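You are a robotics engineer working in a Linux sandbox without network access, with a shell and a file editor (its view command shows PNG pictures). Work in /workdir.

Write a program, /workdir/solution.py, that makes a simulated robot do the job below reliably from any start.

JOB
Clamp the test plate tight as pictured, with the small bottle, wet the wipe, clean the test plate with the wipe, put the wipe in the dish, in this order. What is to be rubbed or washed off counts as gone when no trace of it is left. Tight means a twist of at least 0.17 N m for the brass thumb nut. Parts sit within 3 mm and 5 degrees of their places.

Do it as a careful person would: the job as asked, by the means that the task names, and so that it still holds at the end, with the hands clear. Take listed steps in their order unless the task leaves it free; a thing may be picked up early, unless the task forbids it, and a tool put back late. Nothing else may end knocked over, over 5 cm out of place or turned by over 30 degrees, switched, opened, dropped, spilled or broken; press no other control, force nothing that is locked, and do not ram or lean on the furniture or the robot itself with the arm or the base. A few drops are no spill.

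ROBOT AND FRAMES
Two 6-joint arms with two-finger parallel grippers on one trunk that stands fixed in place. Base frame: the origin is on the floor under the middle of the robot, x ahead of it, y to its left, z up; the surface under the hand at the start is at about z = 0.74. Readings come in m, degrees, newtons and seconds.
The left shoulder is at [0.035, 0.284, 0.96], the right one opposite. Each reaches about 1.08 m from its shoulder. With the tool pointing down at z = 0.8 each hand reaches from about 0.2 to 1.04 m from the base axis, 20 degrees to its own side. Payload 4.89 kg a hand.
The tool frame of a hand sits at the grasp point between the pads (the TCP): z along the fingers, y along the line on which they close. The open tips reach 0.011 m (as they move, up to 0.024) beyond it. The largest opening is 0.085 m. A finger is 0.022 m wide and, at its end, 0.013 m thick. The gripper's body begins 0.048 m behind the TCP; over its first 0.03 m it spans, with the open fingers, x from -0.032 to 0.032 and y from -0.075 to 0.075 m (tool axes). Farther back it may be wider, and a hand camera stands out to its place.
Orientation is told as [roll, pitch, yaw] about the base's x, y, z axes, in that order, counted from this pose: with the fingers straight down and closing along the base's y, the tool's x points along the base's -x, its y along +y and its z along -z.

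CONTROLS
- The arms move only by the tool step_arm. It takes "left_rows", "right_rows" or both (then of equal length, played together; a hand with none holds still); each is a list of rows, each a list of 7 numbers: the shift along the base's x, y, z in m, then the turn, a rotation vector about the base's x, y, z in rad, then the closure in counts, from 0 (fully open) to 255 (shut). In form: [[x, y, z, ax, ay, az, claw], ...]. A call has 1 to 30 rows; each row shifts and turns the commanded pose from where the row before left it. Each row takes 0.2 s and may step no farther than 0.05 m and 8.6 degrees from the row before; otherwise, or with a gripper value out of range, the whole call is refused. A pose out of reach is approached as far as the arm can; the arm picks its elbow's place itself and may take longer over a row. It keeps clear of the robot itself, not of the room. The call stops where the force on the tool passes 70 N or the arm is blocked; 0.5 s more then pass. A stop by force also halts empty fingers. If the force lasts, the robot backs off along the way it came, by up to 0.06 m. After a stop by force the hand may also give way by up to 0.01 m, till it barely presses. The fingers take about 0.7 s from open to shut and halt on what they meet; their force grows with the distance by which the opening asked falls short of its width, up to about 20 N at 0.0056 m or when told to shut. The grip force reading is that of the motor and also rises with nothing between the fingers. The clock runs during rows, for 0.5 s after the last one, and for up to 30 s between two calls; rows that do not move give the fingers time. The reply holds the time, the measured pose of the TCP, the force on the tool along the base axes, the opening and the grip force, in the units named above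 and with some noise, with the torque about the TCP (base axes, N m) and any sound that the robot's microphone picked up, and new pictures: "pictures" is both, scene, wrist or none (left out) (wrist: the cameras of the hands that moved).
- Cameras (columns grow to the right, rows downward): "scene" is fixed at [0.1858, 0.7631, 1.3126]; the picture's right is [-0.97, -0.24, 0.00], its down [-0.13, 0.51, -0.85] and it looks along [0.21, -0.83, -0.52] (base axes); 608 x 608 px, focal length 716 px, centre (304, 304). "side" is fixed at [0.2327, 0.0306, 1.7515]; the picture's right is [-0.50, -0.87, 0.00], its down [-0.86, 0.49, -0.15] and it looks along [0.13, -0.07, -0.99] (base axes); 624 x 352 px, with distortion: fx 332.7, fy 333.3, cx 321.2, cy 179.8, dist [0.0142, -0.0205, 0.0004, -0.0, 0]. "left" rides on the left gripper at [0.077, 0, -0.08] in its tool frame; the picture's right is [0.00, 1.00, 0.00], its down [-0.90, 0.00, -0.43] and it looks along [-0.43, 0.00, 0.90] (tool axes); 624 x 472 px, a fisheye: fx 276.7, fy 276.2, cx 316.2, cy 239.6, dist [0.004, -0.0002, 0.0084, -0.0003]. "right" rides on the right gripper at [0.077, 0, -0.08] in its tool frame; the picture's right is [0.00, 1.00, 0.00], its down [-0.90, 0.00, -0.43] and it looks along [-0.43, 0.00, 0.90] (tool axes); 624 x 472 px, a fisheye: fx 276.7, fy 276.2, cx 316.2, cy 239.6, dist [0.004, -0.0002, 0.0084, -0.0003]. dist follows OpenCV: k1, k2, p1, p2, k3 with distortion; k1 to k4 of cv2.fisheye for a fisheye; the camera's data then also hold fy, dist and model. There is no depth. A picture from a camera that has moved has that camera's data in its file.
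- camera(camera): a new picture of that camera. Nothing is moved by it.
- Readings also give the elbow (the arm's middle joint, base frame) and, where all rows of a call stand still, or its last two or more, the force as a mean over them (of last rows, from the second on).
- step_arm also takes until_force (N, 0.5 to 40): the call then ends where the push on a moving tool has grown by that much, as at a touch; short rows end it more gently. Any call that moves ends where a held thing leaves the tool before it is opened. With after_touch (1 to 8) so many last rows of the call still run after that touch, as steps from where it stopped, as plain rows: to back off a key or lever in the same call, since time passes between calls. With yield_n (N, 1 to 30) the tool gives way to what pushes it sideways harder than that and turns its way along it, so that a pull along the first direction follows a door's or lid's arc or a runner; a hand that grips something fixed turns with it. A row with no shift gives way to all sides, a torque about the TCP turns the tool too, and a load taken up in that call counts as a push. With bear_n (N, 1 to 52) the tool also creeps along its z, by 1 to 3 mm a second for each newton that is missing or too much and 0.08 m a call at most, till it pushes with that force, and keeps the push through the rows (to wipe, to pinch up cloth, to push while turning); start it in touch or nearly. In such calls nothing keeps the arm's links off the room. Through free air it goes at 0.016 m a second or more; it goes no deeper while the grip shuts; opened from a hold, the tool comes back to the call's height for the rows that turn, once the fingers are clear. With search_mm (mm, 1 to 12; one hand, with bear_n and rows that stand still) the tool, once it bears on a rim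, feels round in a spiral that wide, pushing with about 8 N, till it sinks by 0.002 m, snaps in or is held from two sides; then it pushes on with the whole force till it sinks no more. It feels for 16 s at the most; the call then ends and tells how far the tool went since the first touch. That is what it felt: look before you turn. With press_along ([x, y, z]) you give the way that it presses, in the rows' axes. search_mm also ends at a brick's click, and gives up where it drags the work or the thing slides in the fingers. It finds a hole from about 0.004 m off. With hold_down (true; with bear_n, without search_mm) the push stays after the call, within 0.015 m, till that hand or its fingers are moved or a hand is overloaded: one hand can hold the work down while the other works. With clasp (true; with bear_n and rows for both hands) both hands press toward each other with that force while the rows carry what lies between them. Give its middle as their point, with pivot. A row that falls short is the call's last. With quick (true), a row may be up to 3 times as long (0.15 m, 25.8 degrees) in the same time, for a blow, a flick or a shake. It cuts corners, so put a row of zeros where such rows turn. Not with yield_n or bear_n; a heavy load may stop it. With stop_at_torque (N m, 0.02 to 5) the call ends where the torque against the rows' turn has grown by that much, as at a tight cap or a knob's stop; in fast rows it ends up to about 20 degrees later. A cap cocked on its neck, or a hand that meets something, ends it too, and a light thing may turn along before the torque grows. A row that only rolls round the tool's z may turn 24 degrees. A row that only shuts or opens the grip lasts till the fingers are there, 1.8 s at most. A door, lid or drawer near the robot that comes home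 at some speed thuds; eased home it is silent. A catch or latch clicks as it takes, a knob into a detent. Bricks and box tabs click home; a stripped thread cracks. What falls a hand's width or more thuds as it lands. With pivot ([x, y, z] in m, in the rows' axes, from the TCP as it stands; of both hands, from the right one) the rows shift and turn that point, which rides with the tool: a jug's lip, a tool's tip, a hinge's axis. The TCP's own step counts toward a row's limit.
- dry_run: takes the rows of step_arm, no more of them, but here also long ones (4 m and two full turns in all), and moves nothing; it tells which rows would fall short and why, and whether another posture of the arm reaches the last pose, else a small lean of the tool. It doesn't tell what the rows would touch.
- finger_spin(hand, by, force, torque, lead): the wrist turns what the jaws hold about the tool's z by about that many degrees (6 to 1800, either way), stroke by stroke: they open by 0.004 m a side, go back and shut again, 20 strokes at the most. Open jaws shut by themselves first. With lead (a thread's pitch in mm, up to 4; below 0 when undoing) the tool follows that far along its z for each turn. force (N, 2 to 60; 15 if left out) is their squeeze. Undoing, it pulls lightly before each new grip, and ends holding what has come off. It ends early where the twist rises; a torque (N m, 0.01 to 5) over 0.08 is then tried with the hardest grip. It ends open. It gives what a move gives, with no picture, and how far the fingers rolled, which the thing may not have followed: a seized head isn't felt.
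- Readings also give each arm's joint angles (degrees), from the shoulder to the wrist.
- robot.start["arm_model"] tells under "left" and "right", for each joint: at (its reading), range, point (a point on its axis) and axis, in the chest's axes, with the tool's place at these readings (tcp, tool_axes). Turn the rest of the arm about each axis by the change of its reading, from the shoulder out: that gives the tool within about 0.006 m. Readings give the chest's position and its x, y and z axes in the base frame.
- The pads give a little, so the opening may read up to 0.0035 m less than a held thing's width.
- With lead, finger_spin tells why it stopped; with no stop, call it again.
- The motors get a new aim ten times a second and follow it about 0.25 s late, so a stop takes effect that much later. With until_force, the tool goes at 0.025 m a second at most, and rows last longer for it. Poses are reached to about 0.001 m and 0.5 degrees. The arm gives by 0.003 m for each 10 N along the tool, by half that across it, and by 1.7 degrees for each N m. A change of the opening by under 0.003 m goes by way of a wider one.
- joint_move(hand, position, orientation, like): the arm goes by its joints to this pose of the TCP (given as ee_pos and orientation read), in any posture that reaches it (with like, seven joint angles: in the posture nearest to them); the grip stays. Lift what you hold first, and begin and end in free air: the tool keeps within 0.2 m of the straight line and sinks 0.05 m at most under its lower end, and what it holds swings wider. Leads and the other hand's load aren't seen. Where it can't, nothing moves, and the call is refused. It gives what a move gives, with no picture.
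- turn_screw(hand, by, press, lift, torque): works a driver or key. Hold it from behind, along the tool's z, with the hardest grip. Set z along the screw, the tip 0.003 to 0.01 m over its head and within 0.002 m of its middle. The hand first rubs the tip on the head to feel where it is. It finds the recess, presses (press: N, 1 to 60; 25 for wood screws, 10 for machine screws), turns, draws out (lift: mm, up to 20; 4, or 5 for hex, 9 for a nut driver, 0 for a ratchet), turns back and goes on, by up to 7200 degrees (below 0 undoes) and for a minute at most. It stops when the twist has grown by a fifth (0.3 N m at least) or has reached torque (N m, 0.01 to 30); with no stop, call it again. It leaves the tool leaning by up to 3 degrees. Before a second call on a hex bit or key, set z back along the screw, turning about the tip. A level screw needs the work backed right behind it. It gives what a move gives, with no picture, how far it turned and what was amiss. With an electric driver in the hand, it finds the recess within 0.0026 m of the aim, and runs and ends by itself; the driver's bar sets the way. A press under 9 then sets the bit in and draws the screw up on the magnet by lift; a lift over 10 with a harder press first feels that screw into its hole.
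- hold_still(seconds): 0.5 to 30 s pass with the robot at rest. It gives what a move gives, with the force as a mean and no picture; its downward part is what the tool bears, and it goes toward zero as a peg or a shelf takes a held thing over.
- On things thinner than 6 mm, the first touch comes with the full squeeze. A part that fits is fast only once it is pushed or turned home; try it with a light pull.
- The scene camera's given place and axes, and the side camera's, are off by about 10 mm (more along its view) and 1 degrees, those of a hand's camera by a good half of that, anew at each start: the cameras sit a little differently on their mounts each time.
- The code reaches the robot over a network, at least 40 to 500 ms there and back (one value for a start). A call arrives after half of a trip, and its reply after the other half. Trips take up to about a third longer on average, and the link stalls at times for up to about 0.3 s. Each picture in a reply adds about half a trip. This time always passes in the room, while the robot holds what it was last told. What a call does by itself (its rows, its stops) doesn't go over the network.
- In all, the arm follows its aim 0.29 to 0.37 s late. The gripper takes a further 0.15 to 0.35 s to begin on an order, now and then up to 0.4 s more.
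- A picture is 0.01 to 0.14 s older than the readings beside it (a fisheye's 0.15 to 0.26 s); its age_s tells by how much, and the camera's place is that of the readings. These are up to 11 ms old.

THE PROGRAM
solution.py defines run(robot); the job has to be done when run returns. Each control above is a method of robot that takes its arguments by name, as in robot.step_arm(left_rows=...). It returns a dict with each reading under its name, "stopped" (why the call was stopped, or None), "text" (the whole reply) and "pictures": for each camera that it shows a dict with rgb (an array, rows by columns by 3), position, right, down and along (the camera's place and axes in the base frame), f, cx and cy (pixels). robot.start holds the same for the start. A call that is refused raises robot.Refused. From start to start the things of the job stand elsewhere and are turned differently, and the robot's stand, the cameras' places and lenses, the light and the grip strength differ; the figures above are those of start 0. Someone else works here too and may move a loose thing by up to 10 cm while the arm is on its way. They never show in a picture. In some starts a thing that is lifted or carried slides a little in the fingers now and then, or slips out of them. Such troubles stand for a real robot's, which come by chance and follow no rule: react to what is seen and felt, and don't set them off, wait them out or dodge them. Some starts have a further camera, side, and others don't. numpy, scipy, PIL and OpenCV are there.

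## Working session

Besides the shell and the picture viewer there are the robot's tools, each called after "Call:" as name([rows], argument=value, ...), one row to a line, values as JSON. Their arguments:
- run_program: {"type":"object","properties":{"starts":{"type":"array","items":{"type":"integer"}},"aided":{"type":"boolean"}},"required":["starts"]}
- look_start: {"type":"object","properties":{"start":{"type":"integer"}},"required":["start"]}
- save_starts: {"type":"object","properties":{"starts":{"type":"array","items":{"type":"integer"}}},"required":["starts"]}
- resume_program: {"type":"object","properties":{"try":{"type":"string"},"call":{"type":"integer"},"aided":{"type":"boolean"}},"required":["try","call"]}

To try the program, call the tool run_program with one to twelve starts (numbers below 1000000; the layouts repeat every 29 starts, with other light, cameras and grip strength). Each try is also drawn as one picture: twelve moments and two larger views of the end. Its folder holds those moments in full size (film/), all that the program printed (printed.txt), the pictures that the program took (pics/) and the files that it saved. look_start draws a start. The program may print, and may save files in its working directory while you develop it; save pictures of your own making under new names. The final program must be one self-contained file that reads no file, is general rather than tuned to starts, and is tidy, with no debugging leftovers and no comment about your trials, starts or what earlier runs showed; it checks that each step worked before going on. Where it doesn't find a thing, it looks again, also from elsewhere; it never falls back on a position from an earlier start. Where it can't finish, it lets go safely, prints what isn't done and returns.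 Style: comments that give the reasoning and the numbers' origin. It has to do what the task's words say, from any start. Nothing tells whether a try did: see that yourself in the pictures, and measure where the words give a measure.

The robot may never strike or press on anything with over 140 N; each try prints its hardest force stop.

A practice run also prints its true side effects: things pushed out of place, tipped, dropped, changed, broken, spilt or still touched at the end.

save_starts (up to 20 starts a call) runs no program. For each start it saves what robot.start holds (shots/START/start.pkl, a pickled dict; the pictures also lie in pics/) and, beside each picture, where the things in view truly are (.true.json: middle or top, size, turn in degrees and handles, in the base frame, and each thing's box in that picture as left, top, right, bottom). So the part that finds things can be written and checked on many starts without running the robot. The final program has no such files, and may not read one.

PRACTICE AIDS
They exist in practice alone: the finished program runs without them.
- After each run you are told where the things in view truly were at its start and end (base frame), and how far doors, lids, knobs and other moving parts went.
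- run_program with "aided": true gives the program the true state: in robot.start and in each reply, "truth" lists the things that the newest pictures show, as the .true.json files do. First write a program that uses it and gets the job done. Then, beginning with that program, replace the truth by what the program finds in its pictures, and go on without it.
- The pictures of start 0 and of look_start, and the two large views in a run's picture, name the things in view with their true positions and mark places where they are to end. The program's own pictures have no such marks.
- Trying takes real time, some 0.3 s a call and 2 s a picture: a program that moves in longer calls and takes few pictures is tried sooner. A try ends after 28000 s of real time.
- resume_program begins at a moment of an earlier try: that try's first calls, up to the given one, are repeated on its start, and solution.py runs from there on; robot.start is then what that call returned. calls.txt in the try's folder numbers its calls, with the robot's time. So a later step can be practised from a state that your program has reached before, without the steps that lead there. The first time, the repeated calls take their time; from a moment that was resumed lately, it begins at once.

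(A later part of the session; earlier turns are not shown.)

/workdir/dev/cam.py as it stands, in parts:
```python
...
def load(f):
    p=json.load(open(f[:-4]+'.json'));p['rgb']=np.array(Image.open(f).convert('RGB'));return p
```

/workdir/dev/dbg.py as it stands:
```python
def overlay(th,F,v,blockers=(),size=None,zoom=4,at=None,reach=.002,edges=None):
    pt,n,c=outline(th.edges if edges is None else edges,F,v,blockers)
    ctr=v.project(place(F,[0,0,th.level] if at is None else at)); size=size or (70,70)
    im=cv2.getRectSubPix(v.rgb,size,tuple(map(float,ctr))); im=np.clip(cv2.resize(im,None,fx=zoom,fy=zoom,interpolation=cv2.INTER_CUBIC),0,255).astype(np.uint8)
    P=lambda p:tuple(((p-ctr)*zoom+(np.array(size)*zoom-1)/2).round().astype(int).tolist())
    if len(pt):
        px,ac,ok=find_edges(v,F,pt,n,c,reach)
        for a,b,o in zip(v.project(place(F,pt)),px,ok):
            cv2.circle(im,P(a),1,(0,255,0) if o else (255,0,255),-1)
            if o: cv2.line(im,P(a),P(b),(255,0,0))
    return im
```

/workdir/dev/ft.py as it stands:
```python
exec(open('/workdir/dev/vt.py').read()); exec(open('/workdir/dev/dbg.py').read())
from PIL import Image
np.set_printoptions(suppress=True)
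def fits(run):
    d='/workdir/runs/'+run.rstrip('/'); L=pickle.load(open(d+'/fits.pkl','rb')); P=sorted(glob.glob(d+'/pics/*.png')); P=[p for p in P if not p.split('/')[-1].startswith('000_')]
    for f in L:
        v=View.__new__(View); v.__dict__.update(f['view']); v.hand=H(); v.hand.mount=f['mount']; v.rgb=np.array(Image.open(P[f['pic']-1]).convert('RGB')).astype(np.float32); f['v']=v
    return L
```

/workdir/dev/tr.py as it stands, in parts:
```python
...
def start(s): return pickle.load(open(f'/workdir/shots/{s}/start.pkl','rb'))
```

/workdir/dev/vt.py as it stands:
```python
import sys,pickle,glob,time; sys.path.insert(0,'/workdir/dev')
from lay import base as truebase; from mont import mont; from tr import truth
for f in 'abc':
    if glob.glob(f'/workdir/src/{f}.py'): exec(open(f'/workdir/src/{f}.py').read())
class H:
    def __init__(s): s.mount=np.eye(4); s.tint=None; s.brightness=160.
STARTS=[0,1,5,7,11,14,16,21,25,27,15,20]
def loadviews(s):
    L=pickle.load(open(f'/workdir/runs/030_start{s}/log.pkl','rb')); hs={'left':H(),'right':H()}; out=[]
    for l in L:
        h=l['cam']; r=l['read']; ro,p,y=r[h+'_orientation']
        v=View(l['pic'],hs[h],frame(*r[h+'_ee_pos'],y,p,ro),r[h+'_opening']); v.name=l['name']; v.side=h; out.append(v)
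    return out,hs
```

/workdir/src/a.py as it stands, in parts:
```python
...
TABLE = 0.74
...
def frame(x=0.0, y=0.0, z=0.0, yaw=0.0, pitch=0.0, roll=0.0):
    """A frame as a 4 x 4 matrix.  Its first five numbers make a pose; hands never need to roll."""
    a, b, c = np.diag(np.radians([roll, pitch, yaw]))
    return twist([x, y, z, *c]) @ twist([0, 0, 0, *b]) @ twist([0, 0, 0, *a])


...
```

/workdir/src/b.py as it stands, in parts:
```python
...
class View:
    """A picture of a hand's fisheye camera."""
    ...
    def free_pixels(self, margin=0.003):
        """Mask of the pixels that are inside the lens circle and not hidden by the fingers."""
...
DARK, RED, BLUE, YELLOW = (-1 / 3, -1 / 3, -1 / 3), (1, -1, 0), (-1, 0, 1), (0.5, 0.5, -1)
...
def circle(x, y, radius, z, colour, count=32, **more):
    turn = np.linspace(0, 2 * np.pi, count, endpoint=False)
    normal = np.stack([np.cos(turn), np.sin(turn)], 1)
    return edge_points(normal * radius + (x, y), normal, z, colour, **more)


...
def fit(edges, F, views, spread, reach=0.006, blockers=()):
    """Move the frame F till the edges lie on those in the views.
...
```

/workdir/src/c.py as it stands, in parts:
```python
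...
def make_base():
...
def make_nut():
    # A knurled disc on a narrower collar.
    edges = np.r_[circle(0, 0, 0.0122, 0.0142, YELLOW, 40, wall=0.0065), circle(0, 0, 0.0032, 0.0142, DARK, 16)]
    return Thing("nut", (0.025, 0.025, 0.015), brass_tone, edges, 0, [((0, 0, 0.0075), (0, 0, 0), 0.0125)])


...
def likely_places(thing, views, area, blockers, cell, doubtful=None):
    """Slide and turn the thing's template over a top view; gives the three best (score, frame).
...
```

View /workdir/pics/m.png

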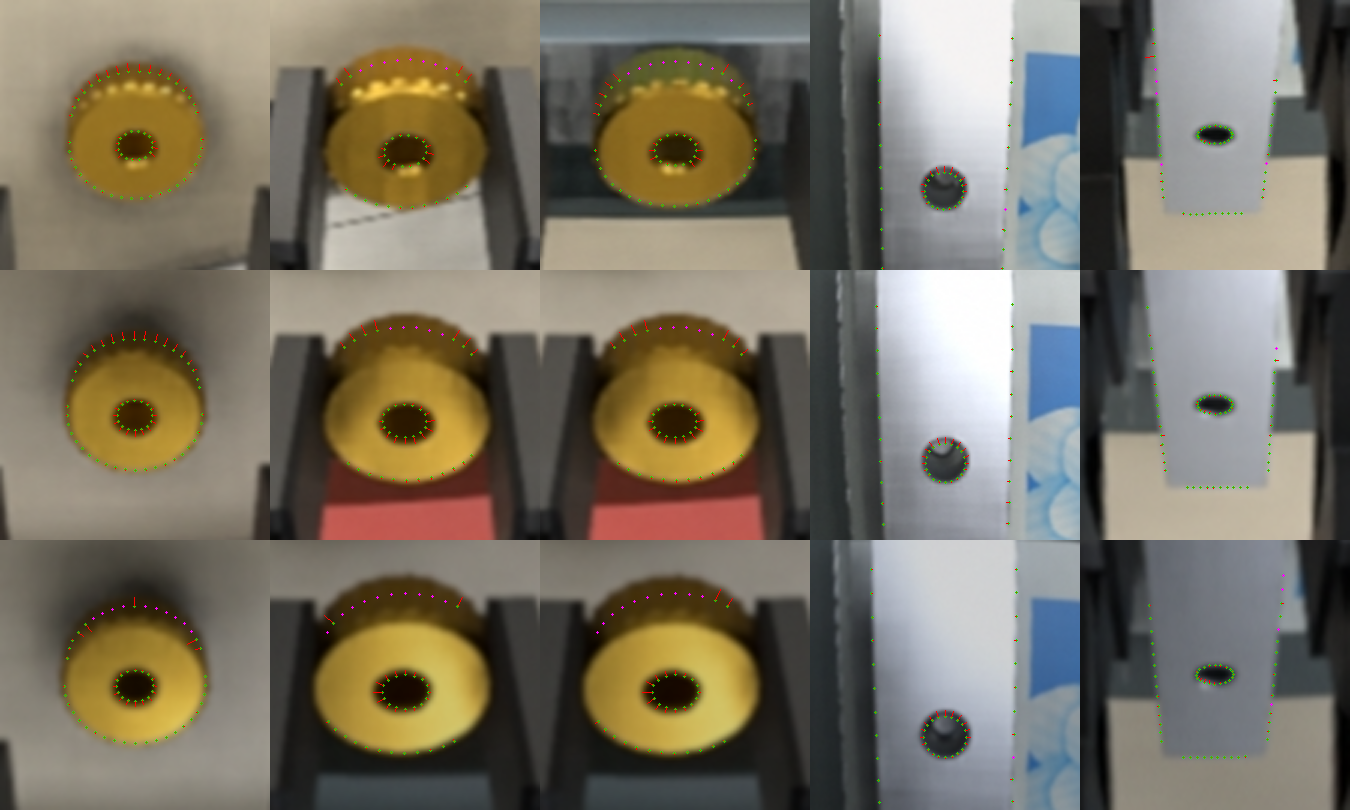

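```bash
cd /workdir; cat > dev/t11.py <<'E'
exec(open('/workdir/dev/ft.py').read())
nut=make_nut(); A=[]
for r in ('032_start1','032_start3','032_start27'):
    A+=[f for f in fits(r) if f['edges'].shape==nut.edges.shape and f['by'] in('measure_hold','settle','fasten')]
print([f['by'][:3] for f in A])
for wall in (.008,.009,.01,.011):
  for hole in (.0035,.0038):
   for top in (.0142,.015):
    for R in (.0122,):
      e=np.r_[circle(0,0,R,top,YELLOW,40,wall=wall),circle(0,0,hole,top,DARK,16)]
      q=[fit(e,f['F'],[f['v']],f['spread'],f['reach'],f['blockers'])[1] for f in A]
      print(wall,hole,top,R,np.mean(q).round(3),np.round(q,2))
E
python3 dev/t11.py
```

```text
['set', 'set', 'mea', 'mea', 'fas', 'fas', 'fas', 'fas', 'set', 'set', 'mea', 'mea', 'mea', 'set', 'set', 'mea', 'mea', 'mea']
0.008 0.0035 0.0142 0.0122 0.682 [0.97 0.97 0.59 0.61 0.63 0.62 0.61 0.64 0.7  0.93 0.52 0.54 0.54 0.71
 0.81 0.64 0.62 0.64]
0.008 0.0035 0.015 0.0122 0.74 [0.97 0.97 0.75 0.78 0.63 0.62 0.62 0.64 0.68 0.93 0.79 0.73 0.73 0.68
 0.88 0.64 0.64 0.64]
0.008 0.0038 0.0142 0.0122 0.688 [0.97 0.97 0.63 0.66 0.61 0.56 0.58 0.65 0.7  0.79 0.63 0.63 0.63 0.68
 0.81 0.62 0.62 0.62]
0.008 0.0038 0.015 0.0122 0.716 [0.97 0.97 0.73 0.73 0.61 0.56 0.58 0.65 0.68 0.97 0.66 0.66 0.66 0.67
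 0.88 0.64 0.64 0.64]
0.009 0.0035 0.0142 0.0122 0.818 [0.97 0.97 0.77 0.79 0.9  0.91 0.73 0.73 0.67 0.93 0.74 0.74 0.74 0.67
 0.92 0.85 0.85 0.85]
0.009 0.0035 0.015 0.0122 0.833 [0.97 0.97 0.75 0.85 0.9  0.91 0.73 0.73 0.66 0.93 0.74 0.74 0.74 0.66
 0.92 0.93 0.93 0.93]
0.009 0.0038 0.0142 0.0122 0.847 [0.97 0.97 0.89 0.83 0.97 0.97 0.77 0.76 0.67 0.97 0.94 0.94 0.94 0.67
 0.92 0.7  0.7  0.7 ]
0.009 0.0038 0.015 0.0122 0.883 [0.97 0.97 0.89 0.79 0.97 0.97 0.77 0.76 0.67 0.97 0.94 0.94 0.94 0.66
 0.92 0.93 0.93 0.93]
0.01 0.0035 0.0142 0.0122 0.879 [0.97 0.97 0.77 0.91 0.92 0.88 0.84 0.89 0.66 0.97 0.89 0.89 0.89 0.66
 0.92 0.93 0.93 0.93]
0.01 0.0035 0.015 0.0122 0.888 [0.97 0.97 0.83 0.9  0.92 0.88 0.84 0.89 0.64 0.97 0.94 0.94 0.94 0.66
 0.92 0.93 0.93 0.93]
0.01 0.0038 0.0142 0.0122 0.914 [0.97 0.97 0.94 0.94 0.97 0.97 0.93 0.97 0.66 0.97 0.94 0.94 0.94 0.66
 0.92 0.93 0.93 0.93]
0.01 0.0038 0.015 0.0122 0.905 [0.97 0.87 0.89 0.94 0.97 0.97 0.93 0.97 0.66 0.97 0.94 0.94 0.94 0.64
 0.92 0.93 0.93 0.93]
0.011 0.0035 0.0142 0.0122 0.9 [0.97 0.97 0.89 0.94 0.94 0.94 0.88 0.89 0.64 0.97 0.94 0.94 0.94 0.64
 0.94 0.94 0.94 0.94]
0.011 0.0035 0.015 0.0122 0.901 [0.97 0.97 0.94 0.93 0.94 0.94 0.88 0.89 0.64 0.97 0.94 0.94 0.94 0.64
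 0.91 0.94 0.94 0.94]
0.011 0.0038 0.0142 0.0122 0.883 [0.97 0.85 0.86 0.86 0.87 0.87 0.87 0.94 0.64 0.97 0.94 0.94 0.94 0.64
 0.94 0.94 0.94 0.94]
0.011 0.0038 0.015 0.0122 0.883 [0.97 0.85 0.86 0.86 0.87 0.87 0.87 0.94 0.64 0.97 0.94 0.94 0.94 0.64
 0.94 0.94 0.94 0.94]
```

```bash
cd /workdir; sed -i 's/circle(0, 0, 0.0122, 0.0142, YELLOW, 40, wall=0.0065), circle(0, 0, 0.0032, 0.0142, DARK, 16)/circle(0, 0, 0.0122, 0.0142, YELLOW, 40, wall=0.0102), circle(0, 0, 0.0038, 0.0142, DARK, 16)/' src/c.py; cat runs/032_start14/dbg.txt; ls runs/032_start14/pics | head -20; cat dev/mont.py; python3 dev/mont.py runs/032_start14 3,4,5,6,7,8 3 0.6
```

```text
[8 p4 18s] DBG calibrate right q=0.07 base [  0.2776  -0.3476   0.74   -90.2633  -0.    ]
[8 p4 18s] DBG cpu 1
000_left.json
000_left.png
000_right.json
000_right.png
000_scene.json
000_scene.png
000_side.json
000_side.png
001_right.json
001_right.png
002_left.json
002_left.png
006_right.json
006_right.png
009_right.json
009_right.png
import sys,glob
from PIL import Image
def mont(files,out,cols=3,scale=1):
    ims=[Image.open(f).convert('RGB') if isinstance(f,str) else Image.fromarray(f) for f in files]
    ims=[i.resize((int(i.width*scale),int(i.height*scale)),Image.LANCZOS) for i in ims]
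    w=max(i.width for i in ims);h=max(i.height for i in ims)
    W=Image.new('RGB',(w*min(cols,len(ims)),h*((len(ims)+cols-1)//cols)))
    for k,i in enumerate(ims): W.paste(i,((k%cols)*w,(k//cols)*h))
    W.save(out)
if __name__=='__main__':
    d=sys.argv[1]; fs=sorted(glob.glob(d+'/pics/*.png'))
    sel=eval('fs['+sys.argv[2]+']') if ':' in sys.argv[2] else [fs[int(i)] for i in sys.argv[2].split(',')]
    print(len(fs),[f.split('/')[-1] for f in sel])
    mont(sel,sys.argv[5] if len(sys.argv)>5 else '/workdir/pics/m.png',int(sys.argv[3]) if len(sys.argv)>3 else 3,float(sys.argv[4]) if len(sys.argv)>4 else 1)Traceback (most recent call last):
  File "/workdir/dev/mont.py", line 12, in <module>
    sel=eval('fs['+sys.argv[2]+']') if ':' in sys.argv[2] else [fs[int(i)] for i in sys.argv[2].split(',')]
                                                                ~~^^^^^^^^
IndexError: list index out of range
```

View /workdir/pics/m.png

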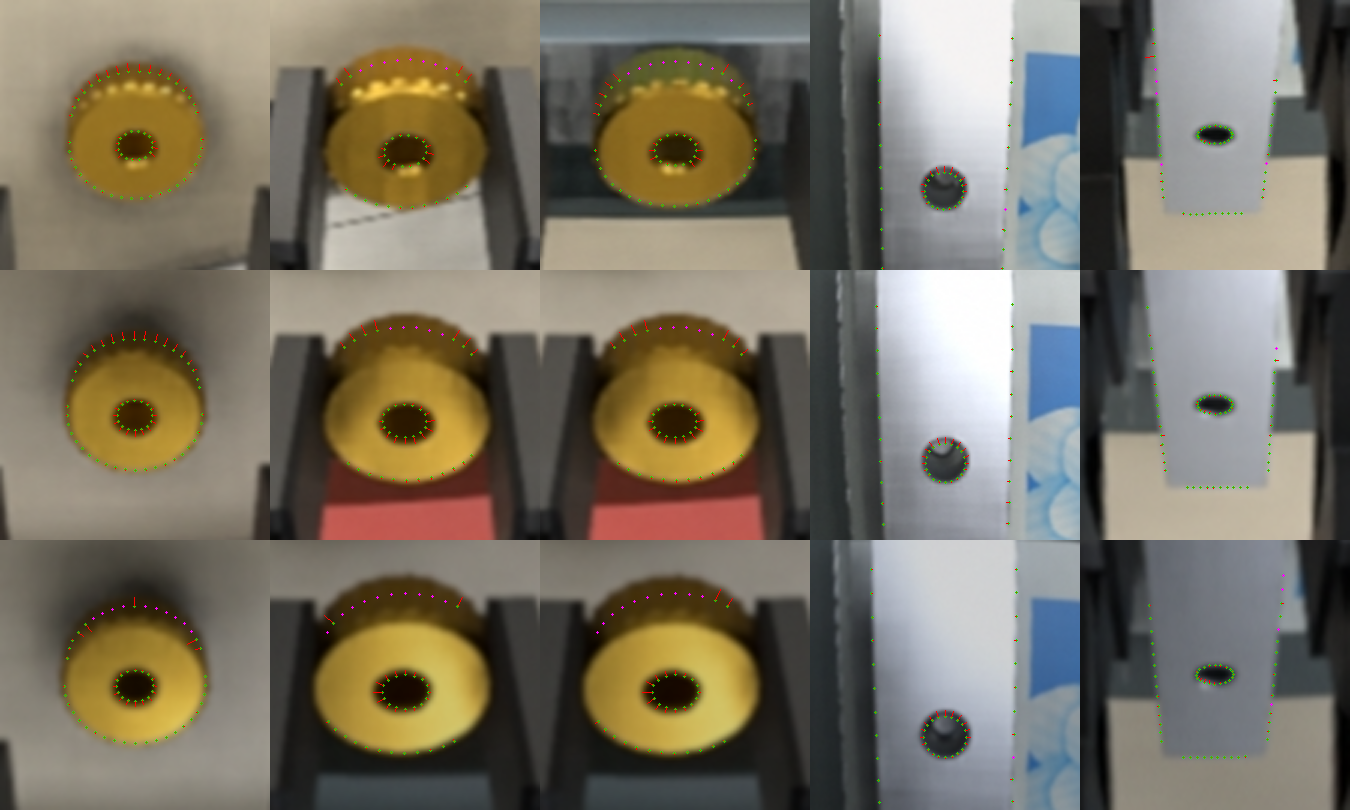

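```bash
cd /workdir; python3 dev/mont.py runs/032_start14 4,5,6,7 2 0.7; cat runs/032_start14/pics/001_right.json | head -c 700; cat dev/lay.py | head -30; cat dev/tr.py
```

```text
8 ['001_right.png', '002_left.png', '006_right.png', '009_right.png']
{"position": [0.3432, -0.2204, 1.1792], "right": [0.0014, 1.0, 0.0004], "down": [0.9027, -0.0014, 0.4303], "along": [0.4303, -0.0003, -0.9027], "f": 276.7, "cx": 316.2, "cy": 239.6, "fy": 276.2, "dist": [0.004, -0.0002, 0.0084, -0.0003], "model": "fisheye", "age_s": 0.205}import sys; sys.path.insert(0,'/workdir/dev')
from tr import *; import numpy as np, cv2
from mont import mont
def base(s):
    T=truth(s); w=T['wipe'][0]; c=np.array(w['corners'])[:,:2]
    d=c[3]-c[0]; a=np.degrees(np.arctan2(d[1],d[0]))-8.3; a=(a+60)%90-60; a=round(a/45)*45
    r=np.radians(a); R=np.array([[np.cos(r),-np.sin(r)],[np.sin(r),np.cos(r)]])
    return np.array(w['centre'][:2])+R@[.05,.211],a
if __name__=='__main__':
  ims=[]
  for s in range(int(sys.argv[1]),int(sys.argv[2])):
    T=truth(s); im=np.full((340,360,3),255,np.uint8); S=340
    P=lambda p:(int(180-p[1]*S),int(340-p[0]*S))
    def box(c,sz,yaw,col,fill=1):
        r=np.radians(yaw); R=np.array([[np.cos(r),-np.sin(r)],[np.sin(r),np.cos(r)]])
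        q=np.array([P(np.array(c[:2])+R@[a*sz[0]/2,b*sz[1]/2]) for a,b in((1,1),(1,-1),(-1,-1),(-1,1))]); cv2.polylines(im,[q],True,col,fill,cv2.LINE_AA)
        return R
    b,a=base(s); box(b,[.2,.27],a,(0,90,60),2)
    for n,col in (('test plate',(0,0,255)),('head clamp bar',(120,120,120)),('tail clamp bar',(255,0,0)),('dish',(0,150,150)),('leaflet',(0,0,0)),('scrap tray',(200,180,0))):
        for t in T.get(n,[]):
            R=box(t['centre'],t['size'],t['yaw'],col)
            if n=='test plate': cv2.line(im,P(t['centre'][:2]+R@[-.1,.075]),P(t['centre'][:2]+R@[.1,.075]),col,3)
    for t in T['brass thumb nut']: cv2.circle(im,P(t['centre']),4,(220,150,0),-1)
    t=T['small bottle'][0]; cv2.circle(im,P(t['centre']),8,(200,0,200),1); r=np.radians(t['yaw']+90); cv2.line(im,P(t['centre']),P(t['centre'][:2]+.043*np.array([np.cos(r),np.sin(r)])),(200,0,200),2)
    box(T['wipe'][0]['centre'],[.075,.075],a+8,(150,150,255))
    for y in(.42,-.42): cv2.circle(im,P((.06,y)),20,(0,0,0),1)
    st=start(s)
    for h in('left','right'): cv2.drawMarker(im,P(st[h+'_ee_pos']),(0,0,0),cv2.MARKER_CROSS,6)
    cv2.putText(im,str(s)+(' S' if 'side' in st['pictures'] else ''),(5,20),0,.6,(0,0,0),2); cv2.rectangle(im,(0,0),(359,339),(0,0,0)); ims.append(im)
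  mont(ims,'/workdir/pics/m.png',5,1)
import json,glob,pickle
def truth(s):
    th={}
    for f in glob.glob(f'/workdir/shots/{s}/pics/*.true.json'):
        for t in json.load(open(f))['things']:
            c=t.get('centre',t.get('top'))
            th[(t['name'],tuple(c))]=t
    out={}
    for (n,c),t in sorted(th.items()): out.setdefault(n,[]).append(t)
    return out
def start(s): return pickle.load(open(f'/workdir/shots/{s}/start.pkl','rb'))
```

View /workdir/pics/m.png

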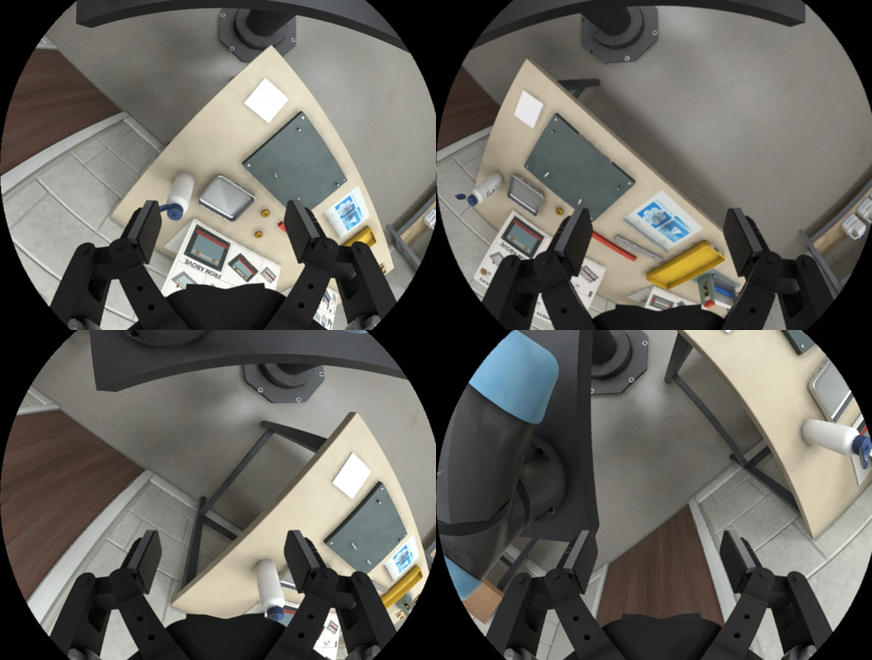

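```bash
cd /workdir; cat > dev/t12.py <<'E'
exec(open('/workdir/dev/vt.py').read())
from tr import start
import json
from PIL import Image
np.set_printoptions(suppress=True)
def run(views,s):
    base=make_base(); b,a=truebase(s)
    for v in views:
        rgb=v.rgb[v.free_pixels()>0]; m=rgb.mean(1); v.table_colour=np.percentile(m,85)
    area=frame(z=TABLE),(0.15,0.95),(-0.45,0.45); out=[]
    for score,F in likely_places(base,views,area,[],0.008):
        qs=[fit(base.edges,F,[v],[.03,.03,.02,0,0,.1],.02)[1] for v in views]
        out.append(f'{score:.2f} d={np.hypot(*(F[:2,3]-b))*1e3:.0f} q={np.round(qs,2)}')
    print(s,a,' | '.join(out))
for s in range(29):
    st=start(s); views=[]
    for h in('right','left'):
        ro,p,y=st[h+'_orientation']; views.append(View(st['pictures'][h],H(),frame(*st[h+'_ee_pos'],y,p,ro),.085))
    run(views,s)
for r in ('032_start14','032_start1','032_start3','032_start27'):
    views=[]
    for f,y in zip(sorted(glob.glob(f'/workdir/runs/{r}/pics/00[12]_*.png')),(-.22,.22)):
        d=json.load(open(f[:-3]+'json')); d['rgb']=np.array(Image.open(f).convert('RGB')); views.append(View(d,H(),frame(.42,y,1.1),.085))
    run(views,int(r.split('start')[1]))
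E
python3 dev/t12.py
```

```text
0 0 0.51 d=16 q=[0.27 0.93] | 0.27 d=431 q=[0. 0.] | 0.14 d=54 q=[0.95 0.07]
1 0 0.69 d=13 q=[0. 0.] | 0.38 d=56 q=[0. 0.] | 0.37 d=431 q=[0. 0.]
2 0 0.74 d=9 q=[0.   0.95] | 0.49 d=47 q=[0. 0.] | 0.38 d=430 q=[0. 0.]
3 0 0.65 d=17 q=[0. 0.] | 0.36 d=47 q=[0. 0.] | 0.31 d=45 q=[0. 0.]
4 0 0.88 d=4 q=[0.91 0.  ] | 0.46 d=42 q=[0.86 0.  ] | 0.45 d=43 q=[0.51 0.  ]
5 0 0.66 d=11 q=[0.   0.82] | 0.50 d=54 q=[0. 0.] | 0.39 d=52 q=[0. 0.]
6 0 0.63 d=20 q=[0.98 0.  ] | 0.35 d=427 q=[0. 0.] | 0.31 d=411 q=[0. 0.]
7 0 0.54 d=13 q=[0.96 0.84] | 0.31 d=407 q=[0. 0.] | 0.30 d=281 q=[0. 0.]
8 0 0.63 d=5 q=[0. 0.] | 0.45 d=52 q=[0. 0.] | 0.41 d=56 q=[0. 0.]
9 0 0.72 d=4 q=[0.99 0.  ] | 0.35 d=404 q=[0. 0.] | 0.34 d=43 q=[0.48 0.  ]
10 0 0.74 d=10 q=[0.   0.98] | 0.32 d=233 q=[0. 0.] | 0.26 d=248 q=[0. 0.]
11 0 0.68 d=21 q=[0. 0.] | 0.47 d=61 q=[0. 0.] | 0.37 d=43 q=[0. 0.]
12 0 0.80 d=6 q=[0.   0.87] | 0.47 d=448 q=[0. 0.] | 0.36 d=409 q=[0. 0.]
13 0 0.70 d=18 q=[0.   0.98] | 0.39 d=243 q=[0. 0.] | 0.36 d=267 q=[0. 0.]
14 -45 0.69 d=9 q=[0.98 0.97] | 0.59 d=428 q=[0. 0.] | 0.48 d=401 q=[0. 0.]
15 0 0.56 d=25 q=[0. 0.] | 0.39 d=51 q=[0. 0.] | 0.38 d=39 q=[0. 0.]
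16 -45 0.69 d=7 q=[0.98 0.98] | 0.57 d=443 q=[0. 0.] | 0.43 d=474 q=[0. 0.]
17 0 0.60 d=5 q=[0.   0.85] | 0.43 d=391 q=[0. 0.] | 0.43 d=428 q=[0. 0.]
18 0 0.46 d=14 q=[0.99 0.  ] | 0.40 d=401 q=[0. 0.] | 0.37 d=395 q=[0. 0.]
19 0 0.61 d=10 q=[0.99 0.97] | 0.25 d=412 q=[0. 0.] | 0.21 d=238 q=[0. 0.]
20 0 0.66 d=14 q=[0.82 0.84] | 0.39 d=399 q=[0. 0.] | 0.30 d=393 q=[0. 0.]
21 -45 0.67 d=2 q=[0.98 0.9 ] | 0.51 d=417 q=[0. 0.] | 0.43 d=400 q=[0. 0.]
22 0 0.60 d=4 q=[0.99 0.98] | 0.51 d=403 q=[0. 0.] | 0.43 d=418 q=[0. 0.]
23 0 0.78 d=8 q=[0.   0.96] | 0.50 d=445 q=[0. 0.] | 0.34 d=52 q=[0.   0.07]
24 0 0.78 d=12 q=[0.   0.96] | 0.45 d=46 q=[0. 0.] | 0.35 d=44 q=[0. 0.]
25 0 0.65 d=13 q=[0.82 0.89] | 0.41 d=504 q=[0. 0.] | 0.36 d=42 q=[0.52 0.82]
26 0 0.50 d=14 q=[0.92 0.  ] | 0.34 d=413 q=[0. 0.] | 0.25 d=403 q=[0. 0.]
27 0 0.67 d=6 q=[0.87 0.78] | 0.12 d=390 q=[0. 0.] | 0.12 d=401 q=[0. 0.]
28 -45 0.71 d=7 q=[0.98 0.12] | 0.52 d=402 q=[0. 0.] | 0.44 d=442 q=[0. 0.]
14 -45 0.74 d=10 q=[0.97 0.96] | 0.47 d=456 q=[0.01 0.  ] | 0.37 d=450 q=[0. 0.]
1 0 0.80 d=2 q=[0.98 0.98] | 0.31 d=295 q=[0. 0.] | 0.31 d=394 q=[0. 0.]
3 0 0.76 d=9 q=[0.98 0.98] | 0.23 d=407 q=[0. 0.] | 0.04 d=420 q=[0.   0.04]
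27 0 0.64 d=14 q=[0.78 0.2 ] | 0.20 d=503 q=[0. 0.] | 0.16 d=517 q=[0. 0.]
```

```bash
cd /workdir; ls dev; ls runs | sed 's/_start.*//' | uniq | tr '\n' ' '; cat dev/lib0.py | head -80; for f in 9 10 11 12 13 14 15 16 17 18 19; do echo "== e$f: $(wc -l < dev/e$f.py) $(grep -c -i wipe dev/e$f.py) $(grep -c -i bottle dev/e$f.py)"; done
```

```text
build.sh
cal1.py
cam.py
dbg.py
e1.py
e10.py
e11.py
e12.py
e13.py
e14.py
e15.py
e16.py
e17.py
e18.py
e19.py
e2.py
e3.py
e4.py
e5.py
e6.py
e7.py
e8.py
e9.py
ft.py
gaps.py
kin.py
lay.py
lib0.py
m2.py
m3.py
mont.py
mos.py
pl.py
t1.py
t10.py
t11.py
t12.py
t2.py
t3.py
t4.py
t5.py
t6.py
t7.py
t8.py
t9.py
tr.py
vt.py
wrap.py
003 004 005 006 007 008 009 010 011 012 013 014 015 016 017 018 019 020 021 022 023 024 025 026 027 028 029 030 031 032 import numpy as np, cv2, pickle, time
from scipy.spatial.transform import Rotation as Rot
R0=np.diag([-1.,1.,-1.])
def ori(r,p,y): return Rot.from_euler('xyz',[r,p,y],degrees=True).as_matrix()@R0
def rpy(R): return Rot.from_matrix(R@R0).as_euler('xyz',degrees=True)
class X:
    def __init__(s,robot):
        s.r=robot; s.last=robot.start; s.claw={'left':0,'right':0}; s.log=[]; s.cmd={}
        if 'left_ee_pos' not in s.last: s.last=robot.hold_still(seconds=0.5)
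    def pose(s,h): return np.array(s.last[h+'_ee_pos']),ori(*s.last[h+'_orientation'])
    def keep(s,o,tag='',h=None):
        if tag in('still','go') and not o.get('stopped') and 'sound' not in o['text']: h=None
        if 'left_ee_pos' in o or 'right_ee_pos' in o: s.last={**s.last,**o}
        if h: print(tag,'t',o.get('time'),o.get(h+'_ee_pos'),o.get(h+'_orientation'),'F',o.get(h+'_ft_force'),'T',o.get(h+'_wrist_torque'),'op',o.get(h+'_opening'),o.get(h+'_finger_force'),'stop',(o.get('stopped') or '')[:200],[l for l in o['text'].split('\n') if not l.startswith(('left_','right_','time','chest','truth','left joints','right joints','stopped'))])
        return o
    def rows(s,h,rows,tag='',**k):
        c,R=s.cmd.get(h) or s.pose(h)
        for r in rows: c=c+np.array(r[:3]); R=Rot.from_rotvec(r[3:6]).as_matrix()@R
        o=s.keep(s.r.step_arm(**{h+'_rows':[list(map(float,r)) for r in rows]},**k),tag,h)
        s.cmd[h]=None if o['stopped'] or 'bear_n' in k or 'yield_n' in k or 'pivot' in k else (c,R)
        return o
    def go(s,h,p=None,R=None,claw=None,step=0.04,tag='go',**k):
        p0,Rc=s.cmd.get(h) or s.pose(h)
        if claw is not None: s.claw[h]=claw
        d=np.zeros(3) if p is None else np.array(p)-p0
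        w=np.zeros(3) if R is None else Rot.from_matrix(R@Rc.T).as_rotvec()
        n=int(max(1,np.ceil(np.linalg.norm(d)/step),np.ceil(np.linalg.norm(w)/0.14)))
        rows=[[*(d/n),*(w/n),s.claw[h]]]*n
        while rows:
            o=s.rows(h,rows[:30],tag,**k); rows=rows[30:]
            if o['stopped']: break
        return o
    def by(s,h,d,**k): return s.go(h,(s.cmd.get(h) or s.pose(h))[0]+np.array(d),**k)
    def grip(s,h,c):
        s.claw[h]=c; return s.rows(h,[[0]*6+[c]],'grip')
    def pic(s,h,name=None):
        o=s.r.camera(camera=h); p=o['pictures'][h]
        s.log.append(dict(name=name,cam=h,pic=p,pose=s.pose(h) if h in s.claw else None,truth=o.get('truth')))
        pickle.dump(s.log,open('log.pkl','wb'))
        return p
def _still(s,h,n=1): return s.rows(h,[[0]*6+[s.claw[h]]]*n,'still')
X.still=_still
def _fine(s,h,p,R,tol=0.0002,tries=6):
    s.go(h,p,R); s.still(h)
    for i in range(tries):
        p0,Rc=s.pose(h); d=np.array(p)-p0; w=Rot.from_matrix(R@Rc.T).as_rotvec()
        if np.linalg.norm(d[:2])<tol and abs(d[2])<0.0006 and np.linalg.norm(w)<0.003: break
        s.rows(h,[[*d,*w,s.claw[h]],[0]*6+[s.claw[h]],[0]*6+[s.claw[h]]],'fine')
X.fine=_fine
def _truth(s,name,h='left',near=None):
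    s.pic(h); t=[t for t in s.log[-1]['truth'] if t['name']==name]
    if near is not None: t.sort(key=lambda t:np.hypot(*(np.array(t['centre'][:2])-near)))
    print('truth',name,t[0]['centre'],t[0].get('yaw'),t[0].get('tilt')); return t[0]
X.truth=_truth
def uv(yaw): a=np.radians(yaw); return np.array([np.cos(a),np.sin(a),0]),np.array([-np.sin(a),np.cos(a),0])
== e9: 20 1 1
== e10: 23 1 1
== e11: 27 0 0
== e12: 9 1 0
== e13: 9 1 0
== e14: 11 1 0
== e15: 12 0 0
== e16: 16 0 0
== e17: 22 1 0
== e18: 12 0 0
== e19: 36 2 1
```

```bash
cd /workdir; for f in 9 10 11 12 13 14 15 16 17 18; do echo "== e$f"; cat dev/e$f.py; done; for r in 011 012 013 014 015 016 017 018 019 020 021 022 023 024 025 026 028 029; do echo $r $(ls -d runs/${r}_*) $(ls runs/${r}_*/pics | grep -c png); done
```

```text
== e9
def run(robot):
    x=X(robot); h='right'; x.claw[h]=116
    p,R=x.pose(h); noz=(np.array([0.524,-0.283,0.993])-p)@R; ax=R[2,:]
    def to(n,R,tag='go'):
        p0,Rc=x.cmd.get(h) or x.pose(h); n0=p0+Rc@noz; w=Rot.from_matrix(R@Rc.T).as_rotvec()
        k=int(max(1,np.ceil(np.linalg.norm(w)/.13),np.ceil(np.linalg.norm(n-n0)/.03))); rows=[]
        for i in range(1,k+1):
            Ri=Rot.from_rotvec(w*i/k).as_matrix()@Rc; pi=n0+(n-n0)*i/k-Ri@noz; rows.append([*(pi-p0),*(w/k),x.claw[h]]); p0=pi
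        x.rows(h,rows,tag); print('tilt',np.degrees(np.arccos((R@ax)[2])).round(),x.last['right_joint angles'])
    W=np.array([.302,-.26,0]); x.go('left',R=ori(0,0,60)); x.go('left',R=ori(0,0,-30)); x.go('left',[0.33,-0.09,0.84],ori(0,-10,-90))
    roll=lambda a:R@Rot.from_rotvec([0,0,np.radians(a)]).as_matrix()
    def look():
        x.keep(robot.hold_still(seconds=1.5),'hold',h); print(x.last['right_mean force']); x.pic('left'); print([t for t in x.log[-1]['truth'] if t['name']=='wipe' or t['name'] not in('test plate','head clamp bar','tail clamp bar','brass thumb nut','small bottle','small bottle cap','small bottle flip lid','dish','leaflet','waste')])
    to(W+[0,0,.98],R)
    to(W+[0,0,.86],roll(90)); look()
    to(W+[0,0,.80],roll(135)); look()
    to(W+[0,0,.78],roll(180)); look()
    for c in(120,126,140):
        x.grip(h,c); look()
    x.grip(h,116); look(); x.pic(h); x.pic('scene')
== e10
def run(robot):
    x=X(robot); h='right'; x.claw[h]=116
    p,R=x.pose(h); noz=(np.array([0.524,-0.283,0.993])-p)@R; ax=R[2,:]
    print(x.pose('left')[0],x.last['left_orientation'],x.last['left_joint angles'])
    def to(n,R,tag='to'):
        p0,Rc=x.cmd.get(h) or x.pose(h); n0=p0+Rc@noz; w=Rot.from_matrix(R@Rc.T).as_rotvec()
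        k=int(max(1,np.ceil(np.linalg.norm(w)/.13),np.ceil(np.linalg.norm(n-n0)/.03))); rows=[]
        for i in range(1,k+1):
            Ri=Rot.from_rotvec(w*i/k).as_matrix()@Rc; pi=n0+(n-n0)*i/k-Ri@noz; rows.append([*(pi-p0),*(w/k),x.claw[h]]); p0=pi
        x.rows(h,rows,tag); print(x.last['right_joint angles'])
    W=np.array([.302,-.26,0])
    def look():
        x.keep(robot.hold_still(seconds=1.5),'hold',h); print(x.last['right_mean force']); x.pic('left'); print([t for t in x.log[-1]['truth'] if t['name']=='wipe' or t['name'] not in('test plate','head clamp bar','tail clamp bar','brass thumb nut','small bottle','small bottle cap','small bottle flip lid','dish','leaflet','waste')])
    to(np.array([.45,-.26,1.0]),ori(0,-30,90))
    to(np.array([.35,-.26,.95]),ori(0,0,90))
    to(W+[0,0,.87],ori(0,30,90))
    x.go('left',R=ori(0,0,0),tag='l'); x.go('left',[.58,.0,.95],ori(0,0,-80),tag='l'); x.go('left',[0.48,-0.21,0.85],ori(0,-20,-160),tag='l')
    look()
    to(W+[0,0,.80],ori(0,60,90)); look()
    to(W+[0,0,.79],ori(0,80,90)); look()
    for c in(120,126,140,255):
        x.grip(h,c); look()
    x.grip(h,116); look(); x.pic(h); x.pic('scene')
== e11
def run(robot):
    x=X(robot); h='right'; x.claw[h]=116
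    p,R=x.pose(h); noz=(np.array([0.524,-0.283,0.993])-p)@R; ax=R[2,:]
    def to(n,R,tag='go'):
        p0,Rc=x.cmd.get(h) or x.pose(h); n0=p0+Rc@noz; w=Rot.from_matrix(R@Rc.T).as_rotvec()
        k=int(max(1,np.ceil(np.linalg.norm(w)/.13),np.ceil(np.linalg.norm(n-n0)/.03))); rows=[]
        for i in range(1,k+1):
            Ri=Rot.from_rotvec(w*i/k).as_matrix()@Rc; pi=n0+(n-n0)*i/k-Ri@noz; rows.append([*(pi-p0),*(w/k),x.claw[h]]); p0=pi
        x.rows(h,rows,tag)
    W=np.array([.302,-.272,0])
    def look():
        x.keep(robot.hold_still(seconds=1.5),'hold',h); x.pic('left')
    to(np.array([.45,-.26,1.0]),ori(0,-30,90))
    to(np.array([.35,-.26,.95]),ori(0,0,90))
    to(W+[0,0,.87],ori(0,30,90))
    x.go('left',R=ori(0,0,0)); x.go('left',[.58,.0,.95],ori(0,0,-80)); x.go('left',[0.48,-0.21,0.85],ori(0,-20,-160))
    to(W+[0,0,.80],ori(0,60,90))
    to(W+[0,0,.778],ori(0,80,90)); look()
    for c in(117,118,119,120):
        x.grip(h,c); x.pic('left'); look()
    look();look()
    x.grip(h,116); look()
    to(W+[0,0,.80],ori(0,60,90)); to(W+[0,0,.87],ori(0,30,90)); look()
    x.go('left',[.58,.0,.95],ori(0,0,-80)); x.go('left',[.5,.3,1.0],ori(0,0,0))
    to(np.array([.35,-.26,.95]),ori(0,0,90)); to(np.array([.45,-.26,1.0]),ori(0,-30,90)); x.go(h,p,R)
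    x.by(h,[0,0,-.09]); x.by(h,[0,0,-.02],until_force=3,tag='down'); x.grip(h,0); x.by(h,-R[:,2]*.09); x.by(h,[0,0,.1]); x.go(h,R=ori(0,0,45)); x.go(h,[.31,-.3,1.0],ori(0,0,0))
    x.go(h,[.302,-.26,.85],ori(0,0,8)); x.still(h); x.pic(h); print(x.log[-1]['truth'])
== e12
C0=110; BN=8
def run(robot):
    x=X(robot); h='right'
    def w(): print([t for t in x.log[-1]['truth'] if t['name'] in('wipe',)])
    x.go(h,[.33,-.26,1.0],ori(0,0,98),claw=C0); x.go(h,[.302,-.26,.80]); x.pic(h); w(); x.go(h,[.302,-.26,.772]); robot.hold_still(seconds=25); x.pic(h); w(); x.by(h,[0,0,-.02],until_force=3,tag='down'); x.pic(h)
    x.rows(h,[[0]*6+[C0]]*5,'press',bear_n=BN); x.pic(h); w()
    for c in (190,255):
        x.rows(h,[[0]*6+[c]]*5,'pinch',bear_n=BN); x.claw[h]=255; x.pic(h); w()
    x.by(h,[0,0,.04],tag='up'); x.still(h,5); x.pic(h); w()
== e13
def run(robot):
    x=X(robot); h='right'
    def w(): x.pic(h); t=[t for t in x.log[-1]['truth'] if t['name'] in('wipe',)]; print('   ',t[0]['centre'],t[0]['top_z'],t[0]['corners'])
    x.go(h,[.302,-.26,.80],ori(0,0,98),claw=0); x.go(h,[.302,-.26,.758]); x.by(h,[0,0,-.02],until_force=3,tag='down'); w()
    x.rows(h,[[0]*6+[c] for c in (20,40,60,80,100,120,140,160,180,180,180)],'pinch',bear_n=3); x.claw[h]=180; w()
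    x.by(h,[0,0,.004],tag='up'); w()
    x.by(h,[0,0,.004],tag='up'); w()
    x.by(h,[0,0,.01],tag='up'); w()
    x.by(h,[0,0,.02],tag='up'); x.still(h,10); w()
== e14
def run(robot):
    x=X(robot); h='right'; x.claw[h]=180
    def w(): x.pic(h); t=[t for t in x.log[-1]['truth'] if t['name'] in('wipe',)]; print('   ',t[0]['centre'],t[0]['top_z'],t[0]['corners'])
    def look(): x.go(h,[.35,.03,.825],ori(0,0,90)); x.still(h); w(); x.log[-1]['name']='look'
    x.go(h,[.35,.025,.785]); x.go(h,[.35,.025,.7815]); x.grip(h,100); x.by(h,[0,0,.015]); w(); x.grip(h,255); look()
    r=lambda dx,dy,n:[[dx/n,dy/n,0,0,0,0,255]]*n
    for i in range(3):
        x.go(h,[.35,.025,.79]); x.by(h,[0,0,-.03],until_force=2,tag='down'); w()
        x.rows(h,r(0,0,2)+r(0,-.115,8)+r(0,.08,6)+r(0,-.08,6)+r(0,.115,8),'rub',bear_n=8); w()
        x.by(h,[0,0,.04]); look()
    x.pic(h)
== e15
def run(robot):
    x=X(robot); h='left'
    def w():
        x.pic(h); t=[t for t in x.log[-1]['truth'] if t['name']=='test plate']
        print('   ',t and (t[0]['centre'],t[0]['yaw'],t[0]['foot_top_z'])); return t and t[0]
    t=[t for t in robot.start['truth'] if t['name']=='test plate'][0]; print(t)
    x.go('right',[.45,-.45,1.05])
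    p=np.array([.345,.115,0])
    x.go(h,p+[0,0,.9],ori(0,0,45),claw=255); x.go(h,p+[0,0,.775],ori(0,0,90)); x.by(h,[0,0,-.02],until_force=4,tag='down')
    for bn in (20,20,40,40,40,50,50,50):
        x.rows(h,[[0,.0003,0,0,0,0,255]]*30,'drag%d'%bn,bear_n=bn,hold_down=True); w()
    x.by(h,[0,0,.05],step=.01,tag='up'); w()
== e16
def run(robot):
    x=X(robot)
    o=robot.dry_run(right_rows=[[-.3,0,-.3,0,0,0,0],[-.2,0,0,0,0,0,0],[.3,0,0.1,0,0,3.0,0],[0,0,0,0,0,1.0,0]]); print(o)
    o=robot.dry_run(right_rows=[[-.1,0,-.1,0,0,0,0]]); print(o)
    o=robot.dry_run(right_rows=[[.6,0,-.1,0,0,0,0]]); print(o)
    x.go('left',[.42,.45,1.15]); x.go('right',[.5,-.3,1.0])
    rng=np.random.default_rng(0); out=[]
    p0,Rc=x.pose('right')
    for i in range(400):
        a=rng.uniform(-.3,1.3); r=rng.uniform(.2,.5); p=np.array([.06+r*np.cos(a),-.42+r*np.sin(a),rng.uniform(.74,1.0)])
        R=ori(0,rng.choice([0,0,rng.uniform(-85,85)]),rng.uniform(-140,140))
        w=Rot.from_matrix(R@Rc.T).as_rotvec()
        try: o=robot.dry_run(right_rows=[[0,0,0,*map(float,w),0],[*map(float,p-p0),0,0,0,0]])
        except robot.Refused as e: print(e); continue
        out.append((p,R,o['text']))
    pickle.dump((robot.start['arm_model'],x.last['right_joint angles'],out),open('dry.pkl','wb'))
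== e17
def run(robot):
    x=X(robot); h='right'; x.claw[h]=255
    def w(): x.pic(h); t=[t for t in x.log[-1]['truth'] if t['name'] in('wipe',)]; print('   ',t and (t[0]['centre'],t[0]['top_z'],t[0]['corners']))
    x.go(h,[.352,.024,.80],ori(0,0,90),claw=95); x.still(h,3); w()
    x.go(h,[.352,.024,.783]); x.by(h,[0,0,-.02],until_force=3,tag='down'); w()
    x.rows(h,[[0]*6+[c] for c in (110,125,140,155,170,180,190,190,190)],'pinch',bear_n=3); x.claw[h]=190; w()
    x.by(h,[0,0,.01],tag='up'); w()
    x.by(h,[0,0,.03],tag='up'); x.still(h,10); w()
    d=x.truth('dish',h); c=np.array(d['centre'])
    x.go(h,[c[0],c[1],.82],ori(0,0,d['yaw']+180 if d['yaw']<0 else d['yaw'])); w()
    x.go(h,[c[0],c[1],.78]); x.by(h,[0,0,-.03],until_force=2,tag='down'); w()
    x.by(h,[0,0,.002]); x.grip(h,120); w(); x.by(h,[0,0,.05]); w()
    n=np.array([.388,-.246,.769])
    t=x.truth('brass thumb nut',h,near=n[:2]); n[:2]=t['centre'][:2]
    x.go(h,[c[0],c[1],.97]); x.go(h,[n[0],n[1],.97],ori(0,0,0)); x.go(h,[n[0],n[1],.80],claw=130)
    t=x.truth('brass thumb nut',h,near=n[:2]); n[:2]=t['centre'][:2]
    x.go(h,[n[0],n[1],.80]); x.go(h,n)
    x.go(h,[n[0],n[1],.97]) ; x.go(h,[.35,-.05,.97]); x.go(h,[.35,-.05,.9],ori(0,0,60),claw=160)
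    for by in (30,60,100,150,200,300,100):
        print('j7 before',x.last['right_joint angles'][6],'by',by)
        o=x.keep(robot.finger_spin(hand=h,by=by,lead=1.0,torque=0.25),'spin',h); print(x.last['right_joint angles'][6]); x.cmd={}
        x.go(h,R=ori(0,0,0)); x.go(h,R=ori(0,0,60)); x.still(h)
== e18
def run(robot):
    x=X(robot); h='left'; x.claw[h]=255
    for by in (30,60,100,150,200,100):
        print('j7 before',x.last['left_joint angles'][6],'by',by)
        o=x.keep(robot.finger_spin(hand=h,by=by,lead=1.0,torque=0.25),'spin',h); print(x.last['left_joint angles'][6]); x.cmd={}; x.claw[h]=143
        x.truth('brass thumb nut',h,near=(.4,0))
        x.go(h,R=ori(0,0,-60)); x.go(h,R=ori(0,0,0)); x.still(h)
    x.go(h,R=ori(0,0,80))
    for by in (100,100,100,100):
        print('j7 before',x.last['left_joint angles'][6],'by',by)
        o=x.keep(robot.finger_spin(hand=h,by=by,lead=1.0,torque=0.25),'spin',h); print(x.last['left_joint angles'][6]); x.cmd={}; x.claw[h]=143
        x.truth('brass thumb nut',h,near=(.4,0))
011 runs/011_start3 7
012 runs/012_start3 7
013 runs/013_start3 9
014 runs/014_start3 10
015 runs/015_start3 14
016 runs/016_start3 12
017 runs/017_start3 10
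018 runs/018_start3 6
019 runs/019_start3 10
020 runs/020_start3 6
021 runs/021_start3 11
022 runs/022_start3 6
023 runs/023_start3 8
024 runs/024_start3 12
025 runs/025_start0 runs/025_start11 26
026 runs/026_start0 runs/026_start11 26
028 runs/028_start3 13
029 runs/029_start3 11
```

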